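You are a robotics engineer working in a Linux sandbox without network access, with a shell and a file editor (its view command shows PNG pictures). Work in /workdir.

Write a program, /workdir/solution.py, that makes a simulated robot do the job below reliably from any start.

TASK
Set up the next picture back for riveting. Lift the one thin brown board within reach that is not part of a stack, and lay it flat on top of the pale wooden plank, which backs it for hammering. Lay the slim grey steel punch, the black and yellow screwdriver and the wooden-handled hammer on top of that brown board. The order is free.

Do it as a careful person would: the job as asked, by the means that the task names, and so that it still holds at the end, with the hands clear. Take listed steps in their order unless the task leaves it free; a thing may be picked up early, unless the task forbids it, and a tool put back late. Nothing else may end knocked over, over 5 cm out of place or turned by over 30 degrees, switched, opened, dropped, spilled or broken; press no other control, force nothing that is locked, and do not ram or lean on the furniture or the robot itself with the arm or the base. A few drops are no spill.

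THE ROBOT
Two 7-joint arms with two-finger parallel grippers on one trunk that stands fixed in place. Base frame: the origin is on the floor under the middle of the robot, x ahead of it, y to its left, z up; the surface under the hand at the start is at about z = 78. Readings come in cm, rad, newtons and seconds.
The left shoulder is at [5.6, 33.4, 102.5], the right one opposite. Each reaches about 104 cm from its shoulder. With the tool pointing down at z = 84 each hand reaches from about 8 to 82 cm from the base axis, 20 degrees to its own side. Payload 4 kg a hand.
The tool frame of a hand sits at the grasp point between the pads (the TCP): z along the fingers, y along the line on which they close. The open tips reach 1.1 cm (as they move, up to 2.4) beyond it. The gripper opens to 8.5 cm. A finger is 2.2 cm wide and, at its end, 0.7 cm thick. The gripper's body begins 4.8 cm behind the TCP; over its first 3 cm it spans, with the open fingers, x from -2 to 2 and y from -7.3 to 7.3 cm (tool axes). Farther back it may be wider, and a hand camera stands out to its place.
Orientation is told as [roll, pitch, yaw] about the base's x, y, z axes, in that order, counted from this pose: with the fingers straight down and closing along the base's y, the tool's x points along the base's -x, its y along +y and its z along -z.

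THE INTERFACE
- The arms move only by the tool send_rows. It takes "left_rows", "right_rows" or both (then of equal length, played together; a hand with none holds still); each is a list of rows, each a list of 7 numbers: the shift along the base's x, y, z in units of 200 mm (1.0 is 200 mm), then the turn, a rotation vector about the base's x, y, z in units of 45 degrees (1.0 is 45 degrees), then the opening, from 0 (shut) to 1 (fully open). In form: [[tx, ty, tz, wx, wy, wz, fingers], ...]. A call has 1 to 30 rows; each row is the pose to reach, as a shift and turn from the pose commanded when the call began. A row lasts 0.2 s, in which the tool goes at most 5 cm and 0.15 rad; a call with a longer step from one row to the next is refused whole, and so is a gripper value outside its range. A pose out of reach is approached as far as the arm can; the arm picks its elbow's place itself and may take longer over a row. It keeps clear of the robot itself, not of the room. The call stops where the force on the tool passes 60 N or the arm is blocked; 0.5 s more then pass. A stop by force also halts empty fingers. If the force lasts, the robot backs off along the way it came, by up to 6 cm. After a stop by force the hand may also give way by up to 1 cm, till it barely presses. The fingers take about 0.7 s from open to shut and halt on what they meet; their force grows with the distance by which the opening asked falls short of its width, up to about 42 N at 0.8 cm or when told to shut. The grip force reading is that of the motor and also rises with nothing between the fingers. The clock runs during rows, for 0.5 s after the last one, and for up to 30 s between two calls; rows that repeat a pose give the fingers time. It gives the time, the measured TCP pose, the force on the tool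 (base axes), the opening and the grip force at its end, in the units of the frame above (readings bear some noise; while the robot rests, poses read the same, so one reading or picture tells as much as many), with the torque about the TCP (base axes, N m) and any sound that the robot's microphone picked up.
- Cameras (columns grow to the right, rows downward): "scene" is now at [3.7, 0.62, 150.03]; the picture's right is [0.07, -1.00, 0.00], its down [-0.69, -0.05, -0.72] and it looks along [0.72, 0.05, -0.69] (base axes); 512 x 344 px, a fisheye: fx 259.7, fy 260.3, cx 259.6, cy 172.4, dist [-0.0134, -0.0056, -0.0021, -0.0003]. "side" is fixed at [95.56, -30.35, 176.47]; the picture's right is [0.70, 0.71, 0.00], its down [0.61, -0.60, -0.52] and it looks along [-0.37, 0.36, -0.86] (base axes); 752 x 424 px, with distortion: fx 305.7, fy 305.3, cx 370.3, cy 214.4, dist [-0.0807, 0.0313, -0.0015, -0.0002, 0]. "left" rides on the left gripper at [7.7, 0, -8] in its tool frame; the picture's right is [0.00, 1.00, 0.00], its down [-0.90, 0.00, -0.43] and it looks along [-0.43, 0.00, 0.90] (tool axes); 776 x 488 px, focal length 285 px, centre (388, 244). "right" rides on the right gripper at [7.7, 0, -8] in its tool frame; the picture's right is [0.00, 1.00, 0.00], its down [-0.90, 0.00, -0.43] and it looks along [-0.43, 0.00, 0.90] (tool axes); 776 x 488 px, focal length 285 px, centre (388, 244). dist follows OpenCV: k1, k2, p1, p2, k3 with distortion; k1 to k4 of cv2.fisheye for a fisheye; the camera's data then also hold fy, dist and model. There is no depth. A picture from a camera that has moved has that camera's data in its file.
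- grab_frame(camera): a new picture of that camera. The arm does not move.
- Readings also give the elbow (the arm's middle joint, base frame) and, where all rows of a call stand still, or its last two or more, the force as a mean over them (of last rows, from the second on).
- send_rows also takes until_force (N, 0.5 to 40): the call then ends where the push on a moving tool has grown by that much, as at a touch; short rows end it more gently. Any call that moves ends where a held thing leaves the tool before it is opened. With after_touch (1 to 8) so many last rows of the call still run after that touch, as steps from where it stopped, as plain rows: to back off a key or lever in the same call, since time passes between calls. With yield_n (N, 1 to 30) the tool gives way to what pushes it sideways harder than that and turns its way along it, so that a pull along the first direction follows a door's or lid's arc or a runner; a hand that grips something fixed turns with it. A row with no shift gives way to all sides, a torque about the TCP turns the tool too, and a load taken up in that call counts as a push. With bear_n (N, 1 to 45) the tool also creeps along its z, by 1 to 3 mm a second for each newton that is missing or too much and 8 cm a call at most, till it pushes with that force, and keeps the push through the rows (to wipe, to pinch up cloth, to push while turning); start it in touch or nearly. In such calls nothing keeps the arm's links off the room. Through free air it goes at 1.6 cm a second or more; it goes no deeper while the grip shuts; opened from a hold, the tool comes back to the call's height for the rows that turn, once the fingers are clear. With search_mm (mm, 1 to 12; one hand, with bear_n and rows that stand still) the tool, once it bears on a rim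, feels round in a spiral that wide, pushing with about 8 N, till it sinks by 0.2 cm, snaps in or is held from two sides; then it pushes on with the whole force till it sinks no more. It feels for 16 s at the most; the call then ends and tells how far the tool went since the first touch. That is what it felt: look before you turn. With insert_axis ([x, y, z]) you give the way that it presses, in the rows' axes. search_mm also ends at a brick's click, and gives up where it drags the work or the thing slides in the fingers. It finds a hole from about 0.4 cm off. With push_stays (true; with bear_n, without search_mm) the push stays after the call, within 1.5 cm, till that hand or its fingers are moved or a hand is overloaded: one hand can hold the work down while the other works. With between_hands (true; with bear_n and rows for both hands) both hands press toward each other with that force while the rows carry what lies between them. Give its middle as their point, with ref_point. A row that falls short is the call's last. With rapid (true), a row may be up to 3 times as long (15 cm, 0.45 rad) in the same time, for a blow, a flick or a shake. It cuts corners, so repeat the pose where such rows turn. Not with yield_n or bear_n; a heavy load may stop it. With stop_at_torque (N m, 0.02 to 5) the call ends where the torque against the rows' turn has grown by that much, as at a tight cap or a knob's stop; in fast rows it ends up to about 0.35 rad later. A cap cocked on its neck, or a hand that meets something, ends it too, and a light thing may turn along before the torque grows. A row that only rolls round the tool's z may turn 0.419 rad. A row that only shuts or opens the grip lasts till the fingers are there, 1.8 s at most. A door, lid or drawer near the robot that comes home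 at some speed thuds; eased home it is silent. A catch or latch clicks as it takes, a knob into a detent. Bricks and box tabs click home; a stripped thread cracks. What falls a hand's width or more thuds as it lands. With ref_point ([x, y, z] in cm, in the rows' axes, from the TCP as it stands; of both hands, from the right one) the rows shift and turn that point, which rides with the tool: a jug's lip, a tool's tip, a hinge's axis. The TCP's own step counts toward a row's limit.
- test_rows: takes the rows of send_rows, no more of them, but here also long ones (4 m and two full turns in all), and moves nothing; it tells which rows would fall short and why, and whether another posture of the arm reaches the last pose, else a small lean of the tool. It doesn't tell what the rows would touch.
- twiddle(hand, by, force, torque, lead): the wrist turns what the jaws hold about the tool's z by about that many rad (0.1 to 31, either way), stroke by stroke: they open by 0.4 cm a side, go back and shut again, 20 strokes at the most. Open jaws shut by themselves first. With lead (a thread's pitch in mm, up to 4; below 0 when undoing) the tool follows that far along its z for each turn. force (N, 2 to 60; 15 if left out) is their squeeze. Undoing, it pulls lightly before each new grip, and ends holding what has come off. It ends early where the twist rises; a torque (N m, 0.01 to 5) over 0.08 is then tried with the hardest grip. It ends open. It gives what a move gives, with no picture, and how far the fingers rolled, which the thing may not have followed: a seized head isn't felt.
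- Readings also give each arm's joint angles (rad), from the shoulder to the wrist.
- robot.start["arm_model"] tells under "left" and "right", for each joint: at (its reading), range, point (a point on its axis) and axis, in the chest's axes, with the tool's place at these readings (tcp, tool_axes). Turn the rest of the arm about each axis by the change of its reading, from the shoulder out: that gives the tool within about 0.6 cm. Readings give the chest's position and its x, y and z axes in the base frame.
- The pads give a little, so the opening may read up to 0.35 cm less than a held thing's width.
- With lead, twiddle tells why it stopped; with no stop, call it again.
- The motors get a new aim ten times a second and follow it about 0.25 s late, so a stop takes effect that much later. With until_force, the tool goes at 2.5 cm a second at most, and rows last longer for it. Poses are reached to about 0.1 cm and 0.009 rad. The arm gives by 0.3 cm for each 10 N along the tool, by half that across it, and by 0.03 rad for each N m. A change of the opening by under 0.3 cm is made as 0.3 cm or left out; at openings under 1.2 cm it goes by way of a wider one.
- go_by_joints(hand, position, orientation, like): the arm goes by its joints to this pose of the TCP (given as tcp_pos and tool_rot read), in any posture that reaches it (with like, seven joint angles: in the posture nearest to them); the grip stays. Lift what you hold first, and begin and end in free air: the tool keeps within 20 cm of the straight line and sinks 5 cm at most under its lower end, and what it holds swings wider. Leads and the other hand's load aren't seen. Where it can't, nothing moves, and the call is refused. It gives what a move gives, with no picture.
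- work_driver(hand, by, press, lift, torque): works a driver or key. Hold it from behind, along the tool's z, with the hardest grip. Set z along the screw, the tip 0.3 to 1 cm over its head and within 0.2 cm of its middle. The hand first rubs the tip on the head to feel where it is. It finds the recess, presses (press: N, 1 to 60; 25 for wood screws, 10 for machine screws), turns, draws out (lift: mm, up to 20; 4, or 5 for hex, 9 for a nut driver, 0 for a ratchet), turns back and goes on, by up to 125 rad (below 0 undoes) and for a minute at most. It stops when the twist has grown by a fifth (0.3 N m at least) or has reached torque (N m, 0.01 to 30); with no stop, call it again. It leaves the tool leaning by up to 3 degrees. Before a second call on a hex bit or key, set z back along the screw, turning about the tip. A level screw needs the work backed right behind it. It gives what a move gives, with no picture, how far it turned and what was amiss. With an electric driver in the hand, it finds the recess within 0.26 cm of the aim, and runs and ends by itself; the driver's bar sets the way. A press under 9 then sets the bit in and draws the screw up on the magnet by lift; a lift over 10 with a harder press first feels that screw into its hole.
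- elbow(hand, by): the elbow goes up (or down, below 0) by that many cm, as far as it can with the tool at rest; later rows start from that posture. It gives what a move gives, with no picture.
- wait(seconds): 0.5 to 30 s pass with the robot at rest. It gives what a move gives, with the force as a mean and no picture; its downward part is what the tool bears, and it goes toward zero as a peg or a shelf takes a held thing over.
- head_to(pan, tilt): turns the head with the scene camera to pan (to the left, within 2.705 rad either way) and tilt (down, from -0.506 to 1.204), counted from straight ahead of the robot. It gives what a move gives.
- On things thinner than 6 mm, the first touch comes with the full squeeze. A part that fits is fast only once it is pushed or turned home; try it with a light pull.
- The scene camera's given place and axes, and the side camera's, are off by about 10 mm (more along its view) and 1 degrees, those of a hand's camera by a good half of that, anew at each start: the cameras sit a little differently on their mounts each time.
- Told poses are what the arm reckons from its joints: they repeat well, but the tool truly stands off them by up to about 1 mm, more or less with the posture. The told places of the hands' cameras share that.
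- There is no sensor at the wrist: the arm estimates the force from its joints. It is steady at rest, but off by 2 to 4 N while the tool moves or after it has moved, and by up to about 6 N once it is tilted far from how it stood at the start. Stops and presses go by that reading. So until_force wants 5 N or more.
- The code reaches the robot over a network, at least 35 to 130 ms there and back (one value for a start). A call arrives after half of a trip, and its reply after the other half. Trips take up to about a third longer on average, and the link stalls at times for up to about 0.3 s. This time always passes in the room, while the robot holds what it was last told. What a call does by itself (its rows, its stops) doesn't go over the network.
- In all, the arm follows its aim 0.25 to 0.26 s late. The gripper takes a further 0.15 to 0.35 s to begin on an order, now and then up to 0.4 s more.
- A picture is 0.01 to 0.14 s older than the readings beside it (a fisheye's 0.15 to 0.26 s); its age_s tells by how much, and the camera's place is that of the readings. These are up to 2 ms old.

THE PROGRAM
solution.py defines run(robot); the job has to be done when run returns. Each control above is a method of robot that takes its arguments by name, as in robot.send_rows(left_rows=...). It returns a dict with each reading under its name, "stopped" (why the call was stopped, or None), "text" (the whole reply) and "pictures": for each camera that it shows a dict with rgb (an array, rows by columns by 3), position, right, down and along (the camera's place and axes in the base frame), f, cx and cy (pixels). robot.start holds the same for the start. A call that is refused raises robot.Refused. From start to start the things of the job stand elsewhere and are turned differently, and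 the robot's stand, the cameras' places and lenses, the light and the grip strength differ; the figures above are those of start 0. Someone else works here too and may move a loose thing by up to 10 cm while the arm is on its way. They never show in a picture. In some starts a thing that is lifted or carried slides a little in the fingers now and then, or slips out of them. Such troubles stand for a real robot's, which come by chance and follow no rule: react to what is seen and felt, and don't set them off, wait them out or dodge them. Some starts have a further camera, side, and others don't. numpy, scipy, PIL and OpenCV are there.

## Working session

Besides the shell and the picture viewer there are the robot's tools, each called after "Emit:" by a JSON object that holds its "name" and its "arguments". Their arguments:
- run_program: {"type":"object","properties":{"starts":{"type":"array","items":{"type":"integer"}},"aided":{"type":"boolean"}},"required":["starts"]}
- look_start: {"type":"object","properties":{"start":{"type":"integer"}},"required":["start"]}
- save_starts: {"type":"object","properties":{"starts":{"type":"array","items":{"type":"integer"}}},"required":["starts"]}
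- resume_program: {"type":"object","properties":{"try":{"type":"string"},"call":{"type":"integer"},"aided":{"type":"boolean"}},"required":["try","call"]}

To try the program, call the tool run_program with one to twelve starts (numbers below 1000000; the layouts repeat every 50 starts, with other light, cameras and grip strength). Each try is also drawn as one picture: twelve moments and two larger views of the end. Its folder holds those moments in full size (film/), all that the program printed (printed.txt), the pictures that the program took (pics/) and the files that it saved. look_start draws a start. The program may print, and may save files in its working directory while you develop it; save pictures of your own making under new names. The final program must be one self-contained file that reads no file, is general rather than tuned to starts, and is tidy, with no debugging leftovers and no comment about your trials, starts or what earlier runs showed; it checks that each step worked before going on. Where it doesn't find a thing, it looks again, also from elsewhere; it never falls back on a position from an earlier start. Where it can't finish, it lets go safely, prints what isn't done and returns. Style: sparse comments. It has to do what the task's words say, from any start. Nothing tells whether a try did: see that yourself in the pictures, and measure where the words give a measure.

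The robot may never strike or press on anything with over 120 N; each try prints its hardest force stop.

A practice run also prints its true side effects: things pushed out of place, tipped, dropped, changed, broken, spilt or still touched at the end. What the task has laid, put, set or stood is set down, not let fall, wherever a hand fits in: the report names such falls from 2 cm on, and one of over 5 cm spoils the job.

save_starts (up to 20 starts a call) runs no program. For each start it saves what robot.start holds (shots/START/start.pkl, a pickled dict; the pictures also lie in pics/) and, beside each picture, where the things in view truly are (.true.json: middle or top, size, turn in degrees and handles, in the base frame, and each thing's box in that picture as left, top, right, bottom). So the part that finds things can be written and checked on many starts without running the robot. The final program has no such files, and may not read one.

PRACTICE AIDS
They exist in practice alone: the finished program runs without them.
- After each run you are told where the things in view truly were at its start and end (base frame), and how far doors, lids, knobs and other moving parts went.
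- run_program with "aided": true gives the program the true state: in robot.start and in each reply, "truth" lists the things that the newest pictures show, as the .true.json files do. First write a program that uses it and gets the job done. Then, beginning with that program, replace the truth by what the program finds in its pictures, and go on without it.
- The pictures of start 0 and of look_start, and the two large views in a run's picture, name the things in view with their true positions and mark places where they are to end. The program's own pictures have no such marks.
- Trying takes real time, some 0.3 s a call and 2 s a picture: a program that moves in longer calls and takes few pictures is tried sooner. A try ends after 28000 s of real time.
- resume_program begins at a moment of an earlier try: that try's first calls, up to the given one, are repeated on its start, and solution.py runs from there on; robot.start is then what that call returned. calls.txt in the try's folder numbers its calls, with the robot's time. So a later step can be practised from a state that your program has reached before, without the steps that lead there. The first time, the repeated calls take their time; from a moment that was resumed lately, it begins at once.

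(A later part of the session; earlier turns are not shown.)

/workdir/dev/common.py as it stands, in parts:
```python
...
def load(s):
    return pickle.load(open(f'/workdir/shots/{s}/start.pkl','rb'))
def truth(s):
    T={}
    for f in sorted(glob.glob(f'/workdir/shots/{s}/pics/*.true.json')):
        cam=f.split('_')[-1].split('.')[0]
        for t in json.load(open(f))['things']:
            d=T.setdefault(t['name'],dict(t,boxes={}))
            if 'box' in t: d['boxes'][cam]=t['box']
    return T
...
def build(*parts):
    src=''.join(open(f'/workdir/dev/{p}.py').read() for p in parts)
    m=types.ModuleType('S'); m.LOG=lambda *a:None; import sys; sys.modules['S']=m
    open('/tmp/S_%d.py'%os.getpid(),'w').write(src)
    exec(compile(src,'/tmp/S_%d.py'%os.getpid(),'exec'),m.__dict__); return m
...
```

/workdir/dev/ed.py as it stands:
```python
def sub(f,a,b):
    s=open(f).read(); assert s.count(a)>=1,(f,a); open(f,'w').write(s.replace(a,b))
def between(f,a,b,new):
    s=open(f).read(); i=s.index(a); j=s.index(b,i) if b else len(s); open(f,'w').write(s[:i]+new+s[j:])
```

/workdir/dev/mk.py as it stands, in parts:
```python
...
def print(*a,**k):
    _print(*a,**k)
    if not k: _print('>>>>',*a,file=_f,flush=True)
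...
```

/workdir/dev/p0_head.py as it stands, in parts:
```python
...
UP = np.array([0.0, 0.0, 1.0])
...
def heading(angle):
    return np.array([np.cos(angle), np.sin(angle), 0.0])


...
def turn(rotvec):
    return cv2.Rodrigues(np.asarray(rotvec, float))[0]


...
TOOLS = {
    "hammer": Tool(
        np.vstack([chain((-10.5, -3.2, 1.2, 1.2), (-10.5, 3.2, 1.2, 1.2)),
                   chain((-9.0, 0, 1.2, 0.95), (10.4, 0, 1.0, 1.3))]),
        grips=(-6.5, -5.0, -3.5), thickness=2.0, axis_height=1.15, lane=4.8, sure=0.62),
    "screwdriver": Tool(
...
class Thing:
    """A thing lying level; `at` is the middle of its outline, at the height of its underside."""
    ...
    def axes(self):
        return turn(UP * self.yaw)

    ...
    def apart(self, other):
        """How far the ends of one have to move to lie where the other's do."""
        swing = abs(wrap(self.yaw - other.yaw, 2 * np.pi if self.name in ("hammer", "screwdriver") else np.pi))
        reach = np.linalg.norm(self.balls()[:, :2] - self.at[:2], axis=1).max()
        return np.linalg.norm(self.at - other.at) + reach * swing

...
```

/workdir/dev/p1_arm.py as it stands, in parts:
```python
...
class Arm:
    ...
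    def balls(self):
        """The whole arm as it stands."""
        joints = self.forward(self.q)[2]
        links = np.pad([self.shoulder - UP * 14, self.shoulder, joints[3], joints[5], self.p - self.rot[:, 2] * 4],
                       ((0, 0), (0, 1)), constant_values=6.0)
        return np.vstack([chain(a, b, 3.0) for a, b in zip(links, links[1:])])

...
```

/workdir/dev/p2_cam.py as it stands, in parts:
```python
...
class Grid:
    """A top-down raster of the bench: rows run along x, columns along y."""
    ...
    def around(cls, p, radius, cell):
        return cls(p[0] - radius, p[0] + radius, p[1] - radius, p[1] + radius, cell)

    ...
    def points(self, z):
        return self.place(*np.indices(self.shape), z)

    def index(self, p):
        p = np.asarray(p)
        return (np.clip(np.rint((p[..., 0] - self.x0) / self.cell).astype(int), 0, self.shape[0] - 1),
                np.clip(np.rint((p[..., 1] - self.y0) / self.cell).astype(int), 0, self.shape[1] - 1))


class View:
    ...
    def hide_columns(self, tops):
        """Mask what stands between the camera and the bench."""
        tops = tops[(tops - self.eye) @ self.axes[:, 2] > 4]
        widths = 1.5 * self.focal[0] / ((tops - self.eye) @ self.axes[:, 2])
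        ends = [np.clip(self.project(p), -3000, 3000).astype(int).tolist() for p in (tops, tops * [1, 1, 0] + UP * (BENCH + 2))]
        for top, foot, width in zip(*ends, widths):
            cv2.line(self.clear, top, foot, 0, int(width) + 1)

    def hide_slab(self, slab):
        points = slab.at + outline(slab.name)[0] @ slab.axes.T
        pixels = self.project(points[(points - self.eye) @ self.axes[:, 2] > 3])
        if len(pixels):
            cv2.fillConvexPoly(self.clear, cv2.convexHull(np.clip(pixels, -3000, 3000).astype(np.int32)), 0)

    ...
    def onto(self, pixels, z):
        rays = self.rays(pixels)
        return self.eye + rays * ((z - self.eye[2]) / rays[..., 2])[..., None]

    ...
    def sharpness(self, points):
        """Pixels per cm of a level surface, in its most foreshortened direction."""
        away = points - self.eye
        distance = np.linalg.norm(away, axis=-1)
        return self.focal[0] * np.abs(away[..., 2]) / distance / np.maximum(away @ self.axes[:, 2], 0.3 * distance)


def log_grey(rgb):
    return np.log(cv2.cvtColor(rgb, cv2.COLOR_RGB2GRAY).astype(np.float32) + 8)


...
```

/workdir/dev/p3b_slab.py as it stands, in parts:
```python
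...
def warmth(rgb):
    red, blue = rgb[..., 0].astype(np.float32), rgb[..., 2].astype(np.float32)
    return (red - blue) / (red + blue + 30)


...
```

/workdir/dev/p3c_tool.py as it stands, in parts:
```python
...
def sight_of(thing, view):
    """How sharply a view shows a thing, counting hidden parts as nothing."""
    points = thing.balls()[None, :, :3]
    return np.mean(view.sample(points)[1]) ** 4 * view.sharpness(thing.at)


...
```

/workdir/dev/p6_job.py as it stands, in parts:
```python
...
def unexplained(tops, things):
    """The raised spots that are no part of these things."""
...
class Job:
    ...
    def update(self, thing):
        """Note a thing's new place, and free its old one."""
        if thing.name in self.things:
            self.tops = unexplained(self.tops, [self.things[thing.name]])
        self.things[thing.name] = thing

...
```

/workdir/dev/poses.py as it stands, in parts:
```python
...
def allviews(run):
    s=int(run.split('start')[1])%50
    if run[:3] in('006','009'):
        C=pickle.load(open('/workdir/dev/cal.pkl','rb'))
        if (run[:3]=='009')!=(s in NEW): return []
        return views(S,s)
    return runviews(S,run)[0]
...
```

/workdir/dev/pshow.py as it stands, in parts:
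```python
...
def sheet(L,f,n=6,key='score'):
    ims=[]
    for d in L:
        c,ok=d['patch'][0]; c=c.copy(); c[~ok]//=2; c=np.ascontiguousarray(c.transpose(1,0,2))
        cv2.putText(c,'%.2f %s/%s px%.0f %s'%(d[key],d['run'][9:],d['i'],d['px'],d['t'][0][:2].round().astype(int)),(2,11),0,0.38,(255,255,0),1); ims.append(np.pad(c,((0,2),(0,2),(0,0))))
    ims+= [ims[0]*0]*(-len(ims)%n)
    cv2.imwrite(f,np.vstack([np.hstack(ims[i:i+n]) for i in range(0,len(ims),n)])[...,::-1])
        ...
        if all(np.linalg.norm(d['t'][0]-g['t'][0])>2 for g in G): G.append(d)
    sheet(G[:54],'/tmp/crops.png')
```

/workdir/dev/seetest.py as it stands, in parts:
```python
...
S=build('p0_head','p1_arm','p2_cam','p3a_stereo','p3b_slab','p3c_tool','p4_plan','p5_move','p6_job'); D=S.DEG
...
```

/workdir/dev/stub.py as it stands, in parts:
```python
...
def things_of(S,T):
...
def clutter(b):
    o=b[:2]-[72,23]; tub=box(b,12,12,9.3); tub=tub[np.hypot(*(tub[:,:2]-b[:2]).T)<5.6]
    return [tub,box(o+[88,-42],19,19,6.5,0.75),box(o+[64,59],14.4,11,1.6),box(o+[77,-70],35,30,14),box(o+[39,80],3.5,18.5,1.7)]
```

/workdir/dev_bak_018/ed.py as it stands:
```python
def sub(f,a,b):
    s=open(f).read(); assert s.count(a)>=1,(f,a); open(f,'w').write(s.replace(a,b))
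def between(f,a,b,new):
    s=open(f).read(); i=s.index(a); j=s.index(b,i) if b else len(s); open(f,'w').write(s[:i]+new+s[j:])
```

```bash
cd /workdir/dev; cp p3c_tool.py p3c_old.py; cat > p3c_new.py <<'E'


# ---------------------------------------------------------------- finding the tools

WARM, DARK, ODD, YELLOW, STREAK, GROOVE, RIBS, RUNGS, SEEN = range(9)

CUES = {}


def features(view, grid, z):
    """Maps of how each spot stands out from its surroundings, and of its yellowness, shade and visibility."""
    rgb, seen = view.sample(grid.points(z))
    ground = cv2.medianBlur(rgb, int(4.5 / grid.cell) * 2 + 1)
    warm, dark = (warmth(rgb) - warmth(ground)) / 0.22, (log_grey(ground) - log_grey(rgb)) / 0.6
    yellow = np.maximum(warmth(rgb) - 0.22, 0) / 0.15
    return [np.tanh(warm) / 2, np.tanh(dark), np.tanh(np.hypot(warm, dark)) / 1.5, np.tanh(yellow), log_grey(rgb),
            np.float32(seen)]


def lines(grey, cell, long):
    """Maps of the bright lines, dark lines and edges that run down a picture, and of the edges across it."""
    smooth, width = cv2.blur(grey, (1, int(0.6 / long) * 2 + 1)), np.ones((1, int(0.49 / cell) * 2 + 1))
    thin = [cv2.morphologyEx(smooth, kind, width) / 0.45 for kind in (cv2.MORPH_TOPHAT, cv2.MORPH_BLACKHAT)]
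    edges = [np.abs(cv2.Sobel(smooth, -1, 1, 0, ksize=1)) / (4 * cell), np.abs(cv2.Sobel(grey, -1, 0, 1)) / (6 * long)]
    return [np.minimum(m, 0.6) for m in thin + edges]


def box_means(marks, grid, around, radius, yaw):
    """A function that averages a feature over a box of a tool at this yaw, for all its places near a point."""
    cell, long = grid.cell, 2.5 * grid.cell
    nu, nv, mu, mv = (int(n) for n in (radius / long, radius / cell, 16.5 / long, 7.0 / cell))
    steps = turn(UP * yaw)[:2, :2] * [long, cell]
    origin = around[:2] - steps @ [nu + mu, nv + mv]
    warp = np.column_stack([steps, origin - [grid.x0, grid.y0]])[::-1][:, [1, 0, 2]] / cell
    *shades, grey, seen = (cv2.warpAffine(m, warp, (2 * (nv + mv) + 1, 2 * (nu + mu) + 1),
                                          flags=cv2.WARP_INVERSE_MAP | cv2.INTER_LINEAR) for m in marks)
    sums = [cv2.integral(layer * seen, sdepth=cv2.CV_32F) for layer in (*shades, *lines(grey, cell, long), 1)]

    def mean(feature, box, side):
        u0, u1 = (int(round(mu + 0.5 + u / long)) for u in box[:2])
        v0, v1 = sorted(int(round(mv + 0.5 + side * v / cell)) for v in box[2:])
        rows = [s[u1:u1 + 2 * nu + 1] - s[u0:u0 + 2 * nu + 1] for s in (sums[feature], sums[SEEN])]
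        total, seen = (r[:, v1:v1 + 2 * nv + 1] - r[:, v0:v0 + 2 * nv + 1] for r in rows)
        return total / np.where(seen > 0.5 * (u1 - u0) * (v1 - v0), seen, np.float32(np.nan))

    return mean, lambda i, j: np.r_[around[:2] + steps @ [i - nu, j - nv], around[2]]


def match_tool(name, view, around, radius, yaws, cell):
    """The best places for a tool within `radius` of a point, for each yaw, as (score, thing)."""
    grid = Grid.around(around, radius + 16.0, cell)
    marks = features(view, grid, around[2] + TOOLS[name].axis_height * 1.2)
    matches = []
    for yaw in yaws:
        mean, place = box_means(marks, grid, around, radius, yaw)
        leads = np.array([mean(feature, inside, side) - mean(feature, outside, side)
                          for feature, inside, outside in CUES[name] for side in (-1, 1)])
        votes = np.nan_to_num(leads / (0.1 + np.abs(leads)), nan=0.2)
        score = np.minimum(votes, 2 * votes).mean(axis=0)
        for _ in range(3 if radius > 10 else 1):
            i, j = np.unravel_index(score.argmax(), score.shape)
            matches.append((score[i, j], Thing(name, place(i, j), yaw)))
            score[max(0, i - 12):i + 12, max(0, j - 4):j + 5] = -1
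    return sorted(matches, key=lambda m: -m[0])
E
cat > ldata.py <<'E'
# box means of positives and mined negatives
from poses import *
N=build('p0_head','p1_arm','p2_cam','p3a_stereo','p3b_slab','p3c_new')
O=build('p0_head','p1_arm','p2_cam','p3a_stereo','p3b_slab','p3c_old')
POOL={'punch':([(-7.5,-5.0),(-6.0,-4.9),(-5.3,-4.5),(-4.4,-3.4),(-4.4,-2.2),(-4.4,-1.0),(-4.4,2.2),(-2.2,0.0),(-1.0,2.2),(0.0,2.2),(-2.2,2.2),(1.0,3.0),(2.2,4.4),(3.2,4.4),(-4.4,4.4),(3.2,5.2),(4.9,6.0),(5.0,7.5)],
  [(-.25,.25),(-.45,.45),(-.7,.7),(0.0,.3),(.25,.55),(.4,.8),(.55,1.1),(.9,1.5),(1.4,2.2),(1.0,2.5),(2.2,3.2)]),
 'screwdriver':([(-13.0,-10.5),(-11.4,-9.9),(-9.3,-7.8),(-8.7,-6.7),(-8.7,-4.7),(-6.7,-4.7),(-9.3,-3.0),(-4.2,-3.1),(-2.9,-2.1),(-1.8,1.0),(-1.8,4.0),(1.0,5.0),(4.0,9.0),(-1.5,9.0),(7.5,9.3),(9.9,11.4),(10.0,13.0)],
  [(-.2,.2),(-.45,.45),(-.8,.8),(0.0,.4),(.2,.55),(.4,.85),(.6,1.2),(.9,1.5),(1.4,2.2),(1.2,2.6),(2.2,3.2)]),
 'hammer':([(-15.5,-13.5),(-13.5,-12.1),(-11.3,-9.6),(-9.2,-7.0),(-8.0,-6.0),(-9.0,-4.0),(-4.0,1.0),(1.0,6.0),(6.0,11.4),(-9.0,1.0),(1.0,11.4),(-8.0,11.4),(9.5,11.5),(12.0,13.5),(12.5,15.5)],
  [(-.4,.4),(-.8,.8),(0.0,.7),(.6,1.2),(.9,1.7),(1.5,2.5),(1.2,3.4),(2.4,3.4),(2.0,4.0),(3.2,4.4),(5.0,6.5),(-3.5,3.5)])}
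BOXES={n:[(*u,*v) for u in U for v in V] for n,(U,V) in POOL.items()}
CELLS={'punch':(.15,.08),'hammer':(.2,.12),'screwdriver':(.2,.12)}
def means(v,t,cell,marks=None):
    grid=N.Grid.around(t.at,18,cell); marks=N.features(v,grid,t.at[2]+N.TOOLS[t.name].axis_height*1.2)
    return grid,marks
def sample(gm,t):
    grid,marks=gm; mean,_=N.box_means(marks,grid,t.at,0.0,t.yaw)
    c=dict(zip(mean.__code__.co_freevars,(x.cell_contents for x in mean.__closure__))); B=np.array(BOXES[t.name]); I=np.array(c['sums']); out=[]
    u0,u1=(np.array([int(round(c['mu']+.5+u/c['long'])) for u in B[:,k]]) for k in (0,1))
    for side in(-1,1):
        v0,v1=np.sort([[int(round(c['mv']+.5+side*x/c['cell'])) for x in B[:,k]] for k in (2,3)],axis=0)
        T=I[:,u1,v1]-I[:,u0,v1]-I[:,u1,v0]+I[:,u0,v0]
        out.append(T[:8]/np.where(T[8]>.5*(u1-u0)*(v1-v0),T[8],np.nan))
    return np.float16(out)
POSES=pickle.load(open('/workdir/dev/poses.pkl','rb'))
def present(run,n):
    out={}
    for h in POSES[run][n]:
        idx,sc=np.array(h['idx']),np.array(h['sc'])
        if not len(idx): continue
        c=np.r_[0,np.cumsum(sc-0.3)]; best=(-9,0,0)
        for a in ([0] if h['start'] else range(len(idx))):
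            for b in range(a+1,len(idx)+1): best=max(best,(c[b]-c[a],a,b))
        keep=set(range(best[1],best[2])) if best[0]>0 else set()
        if h['start']: keep|={k for k in range(len(idx)) if idx[k]<18 or (run.endswith('start24') and n=='punch')}
        for k in keep:
            if (h['start'] and idx[k]<18 or run.endswith('start24') and n=='punch' and h['start']) or sc[k]>0.25:
                s=sc[k]+0.1*h['start']
                if idx[k] not in out or out[idx[k]][0]<s: out[idx[k]]=(s,N.Thing(n,h['at'],h['yaw']),h['start'])
    return out
def prepared(run):
    s=int(run.split('start')[1])%50; T=stub.things_of(S,truth(s)); V=allviews(run)[:140]; b=T['board']
    f=f'/tmp/tops_{run}.npy'
    tops=S.unexplained(np.load(f),[T['plank'],b]) if os.path.exists(f) else np.vstack(stub.clutter(b.at)[1:])[:,:3]
    disc=S.Grid.around(b.at,6.5,1.0).points(b.at[2]-.5).reshape(-1,3); stand=disc[np.linalg.norm(disc-b.at,axis=1)<5.8]
    first_laid=99
    if run[:3] not in('006','009'):
        sc=[int(os.path.basename(f).split('_')[0]) for f in glob.glob(f'/workdir/runs/{run}/pics/*_scene.png')]
        first_laid=sum(int(v.name.split('_')[0])<max(sc) for v in V) if max(sc) else 999
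    for i,v in enumerate(V):
        v.hide_columns(np.vstack([tops[tops[:,2]>81.5],stand]))
        if i<first_laid: v.hide_slab(b)
        v.laid=i>first_laid
    return T,V,np.vstack([tops[tops[:,2]>81.3],stand])
def positives(run):
    rng=np.random.default_rng(1); T,V,tall=prepared(run); out={n:[] for n in BOXES}
    for n in BOXES:
        P=[(i,t,st) for i,(s,t,st) in present(run,n).items() if S.sight_of(t,V[i])>3.6 and np.mean(V[i].sample(t.balls()[None,:,:3])[1])>.85]
        if len(P)>14: P=[P[k] for k in np.argsort([-S.sight_of(t,V[i])*rng.uniform(.6,1) for i,t,_ in P])[:14]]
        for i,t,st in P:
            v=V[i]; meta=dict(run=run,i=i,px=S.sight_of(t,v),at=t.at,yaw=t.yaw)
            for cell in CELLS[n]:
                gm=means(v,t,cell); mv=lambda du,dv,dy:N.Thing(n,t.at+t.axes@[du,dv,0],t.yaw+dy*D)
                out[n].append((1,meta,sample(gm,mv(*rng.uniform(-1,1,3)*[1.2*cell,.5*cell,2 if cell>.13 else .7]))))
                k=rng.integers(4); sg=rng.choice([-1,1]); L={'punch':1,'screwdriver':1.5,'hammer':1.8}[n]
                q=[mv(sg*rng.uniform(1.3,2.2),0,0),mv(0,sg*rng.uniform(.45,.9)*L,0),mv(0,0,sg*rng.uniform(11,18)/L),mv(rng.uniform(-1,1),0,180) if n!='punch' else mv(sg*1.8,0,180)][k]
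                out[n].append((2,meta,sample(gm,q)))
    pickle.dump(out,open(f'/tmp/ld/pos_{run}.pkl','wb')); return run
def negatives(a):
    run,rnd,names=a; rng=np.random.default_rng(rnd); T,V,tall=prepared(run); out={n:[] for n in BOXES}; tree=S.cKDTree(tall[:,:2])
    if rnd: N.CUES.update(pickle.load(open('/tmp/ld/cues.pkl','rb')))
    M=N if rnd else O
    order=list(rng.permutation(min(18,len(V)))[:4])+list(18+rng.permutation(max(0,len(V)-18))[:3])+([len(V)-1] if len(V)>30 else [])
    for n in names:
        own=[N.Thing(n,h['at'],h['yaw']) for h in POSES[run][n]]
        for i in order:
            v=V[i]; mid=v.onto(v.centre-[0,50],78)
            if v.eye[2]<98: continue
            onb=v.laid and np.linalg.norm(mid[:2]-T['plank'].at[:2])<15 and rng.random()<.6
            F=M.match_tool(n,v,np.r_[T['plank'].at[:2],79.5] if onb else mid,16 if onb else 27,np.arange(0,360,6)*D,CELLS[n][0]); got=[]
            for s,t in F:
                g=t.at+S.heading(t.yaw)*S.TOOLS[n].grips[0]
                if g[0]<20 or np.hypot(g[0]-5.6,g[1]+33.4)>108 or tree.query(t.balls()[:,:2])[0].mean()<1.5 or v.sharpness(t.at)<3: continue
                if any(np.linalg.norm(t.at[:2]-o.at[:2])<(4 if n=='punch' else 5) for o in own): continue
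                if all(np.linalg.norm(t.at-o.at)>2.5 for o in got):
                    got.append(t); meta=dict(run=run,i=i,px=S.sight_of(t,v),at=t.at,yaw=t.yaw,score=s)
                    cell=CELLS[n][len(got)%2]
                    if cell<.13: t=M.match_tool(n,v,t.at,.5,t.yaw+np.array([-3,0,3])*D,cell)[0][1]
                    out[n].append((0,meta,sample(means(v,t,cell),t)))
                    if len(got)==6: break
    pickle.dump(out,open(f'/tmp/ld/neg{rnd}_{run}.pkl','wb')); return run
if __name__=='__main__':
    from multiprocessing import Pool
    os.makedirs('/tmp/ld',exist_ok=True); cv2.setNumThreads(1)
    U={}
    for r in POSES: U[r.split('start')[1]]=r
    R=list(U.values()); print(len(R),R)
    with Pool(2) as p:
        if sys.argv[1]=='pos': p.map(positives,R,1)
        else: p.map(negatives,[(r,int(sys.argv[1]),sys.argv[2:] or list(BOXES)) for r in R],1)
E
time python ldata.py pos && time timeout 450 python ldata.py 0
```

```text
35 ['011_start0', '012_start1', '016_start10', '017_start11', '011_start2', '012_start3', '016_start4', '012_start5', '016_start6', '017_start7', '016_start8', '016_start9', '012_start12', '018_start13', '011_start14', '012_start18', '011_start19', '016_start20', '018_start24', '018_start25', '018_start28', '009_start32', '009_start35', '009_start39', '012_start21', '017_start15', '017_start16', '017_start17', '018_start22', '017_start23', '018_start26', '018_start27', '018_start29', '018_start30', '018_start31']
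35 ['011_start0', '012_start1', '016_start10', '017_start11', '011_start2', '012_start3', '016_start4', '012_start5', '016_start6', '017_start7', '016_start8', '016_start9', '012_start12', '018_start13', '011_start14', '012_start18', '011_start19', '016_start20', '018_start24', '018_start25', '018_start28', '009_start32', '009_start35', '009_start39', '012_start21', '017_start15', '017_start16', '017_start17', '018_start22', '017_start23', '018_start26', '018_start27', '018_start29', '018_start30', '018_start31']
real	0m27.760s
user	0m51.406s
sys	0m1.882s

real	2m58.846s
user	5m41.566s
sys	0m5.035s
```

```bash
cd /workdir/dev; cat > learn.py <<'E'
from ldata import *
FN='WARM DARK ODD YELLOW STREAK GROOVE RIBS RUNGS'.split()
def loadset(n):
    A=[x for f in sorted(glob.glob('/tmp/ld/*_start*.pkl')) for x in pickle.load(open(f,'rb'))[n]]
    y=np.array([a[0] for a in A]); X=np.stack([a[2] for a in A],-1).astype(np.float32); return y,[a[1] for a in A],X
def pool(n):
    B=BOXES[n]; P=[(a,b) for a in range(len(B)) for b in range(len(B)) if a!=b and (B[a][:2]==B[b][:2] or B[a][2:]==B[b][2:])]
    return [(f,a,b) for f in range(8) for a,b in P if f!=3 or n=='screwdriver']
def votes(X,C):
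    f,a,b=np.array(C).T; l=X[:,f,a]-X[:,f,b]; v=np.nan_to_num(l/(0.1+np.abs(l)),nan=0.2); return np.minimum(v,2*v).mean(0)
def fit(V,y,w,K,a=12.,back=2):
    s=np.where(y==1,1.,-1.).astype(np.float32); chosen=[]
    def loss(sc,b): return (np.logaddexp(0,-a*s*(sc-b))*w).sum(-1)
    def best(tot,k):
        bs=np.linspace(0,.8,33); cur=tot/max(k-1,1); b=bs[np.argmin([loss(cur,b) for b in bs])] if k>1 else .3
        g=(w*s/(1+np.exp(np.clip(a*s*(cur-b),-30,30)))).astype(np.float32); 
        g[s>0]/=g[s>0].sum(); g[s<0]/=-g[s<0].sum()
        act=np.flatnonzero(np.abs(g)>2e-5)
        gain=np.concatenate([V[i:i+4000][:,act].astype(np.float32)@g[act] for i in range(0,len(V),4000)]); gain[chosen]=-1e9
        c=np.argsort(-gain)[:250]; sc=(tot+V[c].astype(np.float32)/60)/k
        L=np.min([loss(sc,b+d) for d in(-.04,0,.04)],axis=0); return c[L.argmin()],L.min()
    tot=np.zeros(len(y),np.float32)
    for k in range(1,K+1):
        c,L=best(tot,k); chosen.append(c); tot+=V[c]/60
    for _ in range(back):
        for k in range(K):
            c=chosen.pop(0); tot-=V[c]/60; c,L=best(tot,K); chosen.append(c); tot+=V[c]/60
    return chosen,L
def report(tag,sc,y,M):
    px=np.array([m['px'] for m in M])
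    print(tag,'true',np.percentile(sc[y==1],[0,1,5,50]),'sharp',np.percentile(sc[(y==1)&(px>6)],[0,1,5,50]),'false',np.percentile(sc[y==0],[50,95,99,100]),'near',np.percentile(sc[y==2],[50,95,100]),flush=True)
def train(a):
    n,K,cv=a; y,M,X=loadset(n); C=pool(n)
    V=np.concatenate([np.int8(np.rint(votes(X,C[i:i+1000])*60)) for i in range(0,len(C),1000)])
    keep=np.flatnonzero(V[:,y==1].mean(1)>18); V=V[keep]; C=[C[k] for k in keep]
    w=np.where(y==1,1/(y==1).sum(),np.where(y==0,1.5/(y==0).sum(),0.2/(y==2).sum())).astype(np.float32)
    lay=np.array([int(m['run'].split('start')[1])%50 for m in M]); print(n,np.bincount(y),len(C))
    if cv:
        sc=np.zeros(len(y))
        for k in range(3):
            ch,_=fit(V,y,w*(lay%3!=k),K,back=1); sc[lay%3==k]=V[ch].mean(0)[lay%3==k]/60
        report(n+' cv%d'%K,sc,y,M)
    ch,L=fit(V,y,w,K); sc=V[ch].mean(0)/60; report(n+' all%d'%K,sc,y,M)
    return n,sorted((C[c][0],BOXES[n][C[c][1]],BOXES[n][C[c][2]]) for c in ch)
if __name__=='__main__':
    K=int(sys.argv[1]); cues=pickle.load(open('/tmp/ld/cues.pkl','rb')) if os.path.exists('/tmp/ld/cues.pkl') else {}
    for n in [a for a in sys.argv[2:] if a in BOXES] or BOXES: cues[n]=train((n,K,'cv' in sys.argv))[1]
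    pickle.dump(cues,open('/tmp/ld/cues.pkl','wb'))
    if 'show' in sys.argv:
        for n,c in cues.items():
            for f,a,b in c: print(n[0],FN[f],a,b)
E
free -g | head -2; time python learn.py 14 cv
```

```text
               total        used        free      shared  buff/cache   available
Mem:               3           0           2           0           1           3
punch [1542  888  888] 5831
punch cv14 true [0.27 0.41 0.49 0.66] sharp [0.27 0.42 0.51 0.67] false [0.05 0.25 0.33 0.75] near [0.14 0.37 0.6 ]
punch all14 true [0.26 0.44 0.55 0.7 ] sharp [0.26 0.5  0.58 0.7 ] false [0.08 0.29 0.36 0.78] near [0.19 0.43 0.65]
screwdriver [1542  788  788] 6063
screwdriver cv14 true [0.18 0.34 0.48 0.69] sharp [0.18 0.38 0.52 0.71] false [0.13 0.28 0.36 0.73] near [0.08 0.39 0.67]
screwdriver all14 true [0.4  0.51 0.57 0.7 ] sharp [0.47 0.52 0.59 0.72] false [0.14 0.27 0.34 0.73] near [0.07 0.39 0.67]
hammer [1542  802  802] 4229
hammer cv14 true [0.27 0.39 0.56 0.74] sharp [0.28 0.4  0.57 0.74] false [0.12 0.3  0.36 0.42] near [0.17 0.51 0.7 ]
hammer all14 true [0.36 0.5  0.6  0.74] sharp [0.36 0.48 0.61 0.74] false [0.12 0.28 0.33 0.49] near [0.15 0.49 0.69]
real	0m21.908s
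user	0m37.386s
sys	0m1.282s
```

```bash
cd /workdir/dev; time python ldata.py 1 && python learn.py 14 cv
```

```text
35 ['011_start0', '012_start1', '016_start10', '017_start11', '011_start2', '012_start3', '016_start4', '012_start5', '016_start6', '017_start7', '016_start8', '016_start9', '012_start12', '018_start13', '011_start14', '012_start18', '011_start19', '016_start20', '018_start24', '018_start25', '018_start28', '009_start32', '009_start35', '009_start39', '012_start21', '017_start15', '017_start16', '017_start17', '018_start22', '017_start23', '018_start26', '018_start27', '018_start29', '018_start30', '018_start31']
punch [3006  888  888] 5831
punch cv14 true [-0.03  0.23  0.4   0.63] sharp [-0.03  0.24  0.42  0.64] false [0.1  0.31 0.42 0.71] near [0.18 0.4  0.58]
punch all14 true [0.23 0.36 0.46 0.64] sharp [0.23 0.39 0.48 0.65] false [0.1  0.29 0.38 0.73] near [0.18 0.4  0.59]
screwdriver [3006  788  788] 6063
screwdriver cv14 true [0.03 0.24 0.43 0.65] sharp [0.12 0.29 0.49 0.67] false [0.11 0.28 0.39 0.72] near [0.1  0.37 0.65]
screwdriver all14 true [0.29 0.39 0.48 0.66] sharp [0.36 0.44 0.53 0.68] false [0.09 0.25 0.34 0.73] near [0.07 0.34 0.68]
hammer [3006  802  802] 4229
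hammer cv14 true [0.15 0.33 0.52 0.69] sharp [0.15 0.32 0.55 0.69] false [0.12 0.29 0.35 0.5 ] near [0.17 0.48 0.66]
hammer all14 true [0.33 0.42 0.53 0.69] sharp [0.33 0.39 0.54 0.7 ] false [0.1  0.26 0.31 0.48] near [0.19 0.43 0.63]
real	4m38.795s
user	8m55.672s
sys	0m6.978s
```

```bash
cd /workdir/dev; cat > lshow.py <<'E'
from learn import *
cues=pickle.load(open('/tmp/ld/cues.pkl','rb')); rows=[]; cache={}
def crop(m,n,sc):
    if m['run'] not in cache:
        if len(cache)>6: cache.clear()
        cache[m['run']]=prepared(m['run'])[1]
    v=cache[m['run']][m['i']]; t=N.Thing(n,m['at'],m['yaw']); k={'punch':.08,'screwdriver':.125,'hammer':.15}[n]
    u,w=np.meshgrid(np.arange(-110,110)*k,np.arange(-42,42)*k); c,ok=v.sample(t.at+np.stack([u,w,np.full(u.shape,S.TOOLS[n].axis_height*1.2)],-1)@t.axes.T); c=c.copy(); c[~ok]//=2
    cv2.putText(c,'%.2f %s/%s px%.0f %s'%(sc,m['run'][1:3]+'_'+m['run'][9:],m['i'],m['px'],m['at'].round().astype(int)),(2,11),0,0.36,(255,255,0),1); return np.pad(c,((0,2),(0,2),(0,0)))
for n in sys.argv[1:] or BOXES:
    y,M,X=loadset(n); B=BOXES[n]; sc=votes(X,[(f,B.index(a),B.index(b)) for f,a,b in cues[n]]).mean(0)
    for lab,sg,cnt in((0,-1,12),(1,1,6)):
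        got=[]
        for i in np.argsort(sg*sc):
            if y[i]==lab and all(M[i]['run']!=M[j]['run'] or np.linalg.norm(M[i]['at']-M[j]['at'])>3 for j in got): got.append(i)
            if len(got)==cnt: break
        rows+=[crop(M[i],n,sc[i]) for i in got]
cv2.imwrite('/tmp/crops.png',np.vstack([np.hstack(rows[i:i+6]) for i in range(0,len(rows),6)])[...,::-1])
E
python lshow.py
```

```text
(no output)
```

View /tmp/crops.png

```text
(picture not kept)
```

```bash
cd /workdir/dev; python - <<'E'
from ed import *
sub('ldata.py',"            v=V[i]; meta=dict(run=run,i=i,px=S.sight_of(t,v),at=t.at,yaw=t.yaw)\n            for cell","""            v=V[i]
            if n!='punch' and (i>=18):
                N.CUES.update(pickle.load(open('/tmp/ld/cues.pkl','rb'))); q=N.match_tool(n,v,t.at,2.0,t.yaw+np.arange(-12,12.1,1.5)*D,.12)[0][1]
                if q.apart(t)>1.0: t=q
            meta=dict(run=run,i=i,px=S.sight_of(t,v),at=t.at,yaw=t.yaw)
            for cell""")
sub('learn.py',"    y=np.array([a[0] for a in A]);","""    bad={'punch':[(52,16),(43,15)],'screwdriver':[(44,16)],'hammer':[]}[n]
    A=[a for a in A if a[0] or not (any(np.hypot(*(a[1]['at'][:2]-b))<2 for b in bad) or a[1].get('score',0)>.58 and 'neg0' not in a[1]['f'])]
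    y=np.array([a[0] for a in A]);""")
sub('learn.py',"A=[x for f in sorted(glob.glob('/tmp/ld/*_start*.pkl')) for x in pickle.load(open(f,'rb'))[n]]","A=[(x[0],dict(x[1],f=f),x[2]) for f in sorted(glob.glob('/tmp/ld/*_start*.pkl')) for x in pickle.load(open(f,'rb'))[n]]")
E
python ldata.py pos >/dev/null; for k in 12 16 22 ; do python learn.py $k cv | grep -v '\] [0-9]*$'; done
```

```text
punch cv12 true [-0.06  0.29  0.43  0.65] sharp [-0.06  0.24  0.45  0.66] false [0.11 0.33 0.44 0.55] near [0.22 0.4  0.6 ]
punch all12 true [0.31 0.42 0.48 0.66] sharp [0.31 0.44 0.52 0.66] false [0.12 0.32 0.41 0.6 ] near [0.2  0.42 0.56]
screwdriver cv12 true [0.02 0.25 0.45 0.65] sharp [0.02 0.34 0.49 0.68] false [0.1  0.29 0.38 0.67] near [0.07 0.37 0.68]
screwdriver all12 true [0.29 0.42 0.52 0.68] sharp [0.4  0.45 0.56 0.7 ] false [0.11 0.29 0.37 0.57] near [0.13 0.37 0.7 ]
hammer cv12 true [0.25 0.43 0.52 0.68] sharp [0.33 0.46 0.54 0.68] false [0.1  0.27 0.33 0.51] near [0.15 0.46 0.65]
hammer all12 true [0.36 0.46 0.52 0.67] sharp [0.36 0.46 0.54 0.67] false [0.08 0.26 0.31 0.45] near [0.13 0.39 0.6 ]
punch cv16 true [0.01 0.28 0.42 0.63] sharp [0.01 0.24 0.44 0.64] false [0.1  0.29 0.4  0.52] near [0.18 0.37 0.56]
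punch all16 true [0.29 0.39 0.49 0.65] sharp [0.29 0.4  0.51 0.66] false [0.1  0.3  0.38 0.49] near [0.19 0.38 0.56]
screwdriver cv16 true [0.11 0.27 0.46 0.66] sharp [0.17 0.33 0.51 0.68] false [0.11 0.28 0.35 0.62] near [0.09 0.35 0.66]
screwdriver all16 true [0.27 0.4  0.49 0.66] sharp [0.33 0.43 0.51 0.69] false [0.08 0.26 0.33 0.54] near [0.05 0.32 0.66]
hammer cv16 true [0.23 0.42 0.52 0.67] sharp [0.34 0.46 0.54 0.68] false [0.08 0.26 0.32 0.45] near [0.16 0.42 0.62]
hammer all16 true [0.39 0.48 0.53 0.68] sharp [0.39 0.5  0.55 0.68] false [0.08 0.25 0.29 0.42] near [0.18 0.42 0.64]
punch cv22 true [0.13 0.34 0.46 0.64] sharp [0.13 0.33 0.47 0.65] false [0.11 0.3  0.41 0.5 ] near [0.2  0.39 0.59]
punch all22 true [0.26 0.41 0.5  0.65] sharp [0.26 0.42 0.52 0.66] false [0.11 0.3  0.39 0.49] near [0.18 0.38 0.6 ]
screwdriver cv22 true [0.06 0.2  0.4  0.65] sharp [0.06 0.26 0.42 0.66] false [0.09 0.26 0.34 0.57] near [0.06 0.32 0.65]
screwdriver all22 true [0.38 0.43 0.5  0.66] sharp [0.4  0.47 0.53 0.68] false [0.09 0.26 0.31 0.57] near [0.05 0.31 0.67]
hammer cv22 true [0.26 0.45 0.53 0.68] sharp [0.27 0.51 0.57 0.69] false [0.11 0.27 0.33 0.44] near [0.18 0.43 0.66]
hammer all22 true [0.35 0.49 0.56 0.69] sharp [0.35 0.51 0.58 0.7 ] false [0.09 0.26 0.32 0.45] near [0.18 0.43 0.64]
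```

```bash
cd /workdir/dev; python - <<'E'
from ed import *
sub('ldata.py',"def positives(run):","""class Aug:
    def __init__(s,v,t,V,T,rng):
        import copy
        s.v=copy.copy(v); s.t=t; s.other=None
        if rng.random()<.5: s.v.rgb=cv2.GaussianBlur(v.rgb,(0,0),rng.uniform(.5,1.0))
        if t.at[2]<79:
            for _ in range(30):
                o=V[rng.integers(min(18,len(V)))]; c=np.array([rng.uniform(42,75),rng.uniform(-45,5),78.]); q=N.Thing(t.name,c,rng.uniform(0,6.3) if rng.random()<.5 else rng.choice([0,1,2,3])*np.pi/2+rng.normal(0,.12))
                if S.sight_of(q,o)>4.5 and o.sample(q.balls()[None,:,:3]*[1,1,0]+[0,0,78])[1].all() and all(S.cKDTree(T[k].balls()[:,:2]).query(q.balls()[:,:2])[0].min()>4 for k in T if k!='board'):
                    s.other=o,q; break
    def sample(s,pts):
        rgb,ok=s.v.sample(pts)
        if s.other:
            o,q=s.other; bg,ok2=o.sample(((pts-s.t.at)@s.t.axes)*[1,1,0]@q.axes.T+q.at); b=s.t.balls()
            d,k=S.cKDTree(b[:,:2]).query(pts[...,:2]); d=d-b[k,3]
            ratio=(bg+4.)/(np.median(bg[d<1.5],axis=0)+4); m=(np.clip(d/.1,0,1)*ok2)[...,None]
            rgb=np.uint8(np.clip(rgb*ratio**m,0,255))
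        return rgb,ok
def positives(run):""")
sub('ldata.py',"                k=rng.integers(4); sg=","""                if meta['px']>4.5: out[n].append((1,dict(meta,aug=1),sample(means(Aug(v,t,V,T,rng),t,cell),mv(*rng.uniform(-1,1,3)*[1.2*cell,.5*cell,2 if cell>.13 else .7]))))
                k=rng.integers(4); sg=""")
sub('learn.py',"    lay=np.array(","""    def on_tool(m):
        b=N.Thing(n,m['at'],m['yaw']).balls()[:,:2]; o=[N.Thing(k,h['at'],h['yaw']).balls()[:,:2] for k in BOXES if k!=n for h in POSES[m['run']][k]]
        return bool(o) and S.cKDTree(np.vstack(o)).query(b)[0].mean()<1.5
    ot=np.array([yy==0 and on_tool(m) for yy,m in zip(y,M)]); w[ot]*=.3; aug=np.array(['aug' in m for m in M]); w[aug]*=.7
    for m,o in zip(M,ot): m['ot']=o
    lay=np.array(""")
between('learn.py','def report(','def train(','''def report(tag,sc,y,M):
    px=np.array([m['px'] for m in M]); aug=np.array(['aug' in m for m in M]); ot=np.array([m['ot'] for m in M])
    print(tag,'true',np.percentile(sc[(y==1)&~aug],[0,1,5,50]),'aug',np.percentile(sc[aug],[0,1,5,50]),'false',np.percentile(sc[(y==0)&~ot],[50,95,99,100]),'tool',np.percentile(sc[ot],[95,100]),'near',np.percentile(sc[y==2],[50,95]),flush=True)
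''')
E
python ldata.py pos >/dev/null; python learn.py 16 cv;  python ldata.py 2 >/dev/null; python learn.py 16 cv
```

```text
punch [2702 1758  888] 5453
punch cv16 true [0.17 0.35 0.45 0.65] aug [0.08 0.19 0.35 0.6 ] false [0.12 0.28 0.35 0.47] tool [0.45 0.68] near [0.19 0.41]
punch all16 true [0.3  0.38 0.48 0.66] aug [0.07 0.28 0.38 0.6 ] false [0.1  0.28 0.35 0.51] tool [0.44 0.67] near [0.15 0.38]
screwdriver [2982 1544  788] 5757
screwdriver cv16 true [0.08 0.31 0.43 0.65] aug [0.17 0.26 0.41 0.64] false [0.1  0.28 0.37 0.65] tool [0.29 0.36] near [0.07 0.3 ]
screwdriver all16 true [0.24 0.41 0.48 0.66] aug [0.31 0.37 0.46 0.64] false [0.08 0.26 0.33 0.54] tool [0.28 0.4 ] near [0.05 0.29]
hammer [3004 1580  802] 4041
hammer cv16 true [0.29 0.37 0.53 0.66] aug [0.21 0.4  0.51 0.66] false [0.09 0.26 0.31 0.48] tool [-0.12 -0.12] near [0.17 0.43]
hammer all16 true [0.38 0.45 0.54 0.67] aug [0.39 0.45 0.52 0.66] false [0.08 0.26 0.31 0.43] tool [-0.15 -0.15] near [0.14 0.4 ]
punch [4082 1758  888] 5453
punch cv16 true [0.2  0.34 0.43 0.63] aug [-0.01  0.16  0.3   0.56] false [0.13 0.3  0.37 0.57] tool [0.45 0.65] near [0.15 0.39]
punch all16 true [0.34 0.41 0.5  0.66] aug [0.1  0.27 0.37 0.59] false [0.16 0.31 0.38 0.5 ] tool [0.48 0.62] near [0.21 0.41]
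screwdriver [4420 1544  788] 5757
screwdriver cv16 true [0.01 0.19 0.43 0.66] aug [0.02 0.18 0.39 0.64] false [0.13 0.29 0.38 0.68] tool [0.29 0.37] near [0.08 0.33]
screwdriver all16 true [0.33 0.44 0.52 0.69] aug [0.34 0.41 0.49 0.67] false [0.15 0.31 0.4  0.62] tool [0.28 0.38] near [0.09 0.35]
hammer [4450 1580  802] 4041
hammer cv16 true [0.32 0.39 0.47 0.65] aug [0.31 0.39 0.47 0.64] false [0.11 0.26 0.32 0.39] tool [-0.09 -0.09] near [0.19 0.44]
hammer all16 true [0.33 0.48 0.54 0.68] aug [0.37 0.48 0.55 0.67] false [0.14 0.27 0.31 0.42] tool [0.03 0.03] near [0.19 0.45]
```

```bash
cd /workdir/dev; sed -i 's/for lab,sg,cnt in((0,-1,12),(1,1,6))/for lab,sg,cnt in((0,-1,12),(1,1,6))/; s/if y\[i\]==lab and all/if y[i]==lab and "aug" not in M[i] and not ontool(M[i],n,lab) and all/' lshow.py; python - <<'E'
from ed import *
sub('lshow.py',"for n in sys.argv[1:] or BOXES:","""def ontool(m,n,lab):
    b=N.Thing(n,m['at'],m['yaw']).balls()[:,:2]; o=[N.Thing(k,h['at'],h['yaw']).balls()[:,:2] for k in BOXES if k!=n for h in POSES[m['run']][k]]
    return lab==0 and bool(o) and S.cKDTree(np.vstack(o)).query(b)[0].mean()<1.5
for n in sys.argv[1:] or BOXES:""")
E
python lshow.py punch screwdriver
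```

```text
(no output)
```

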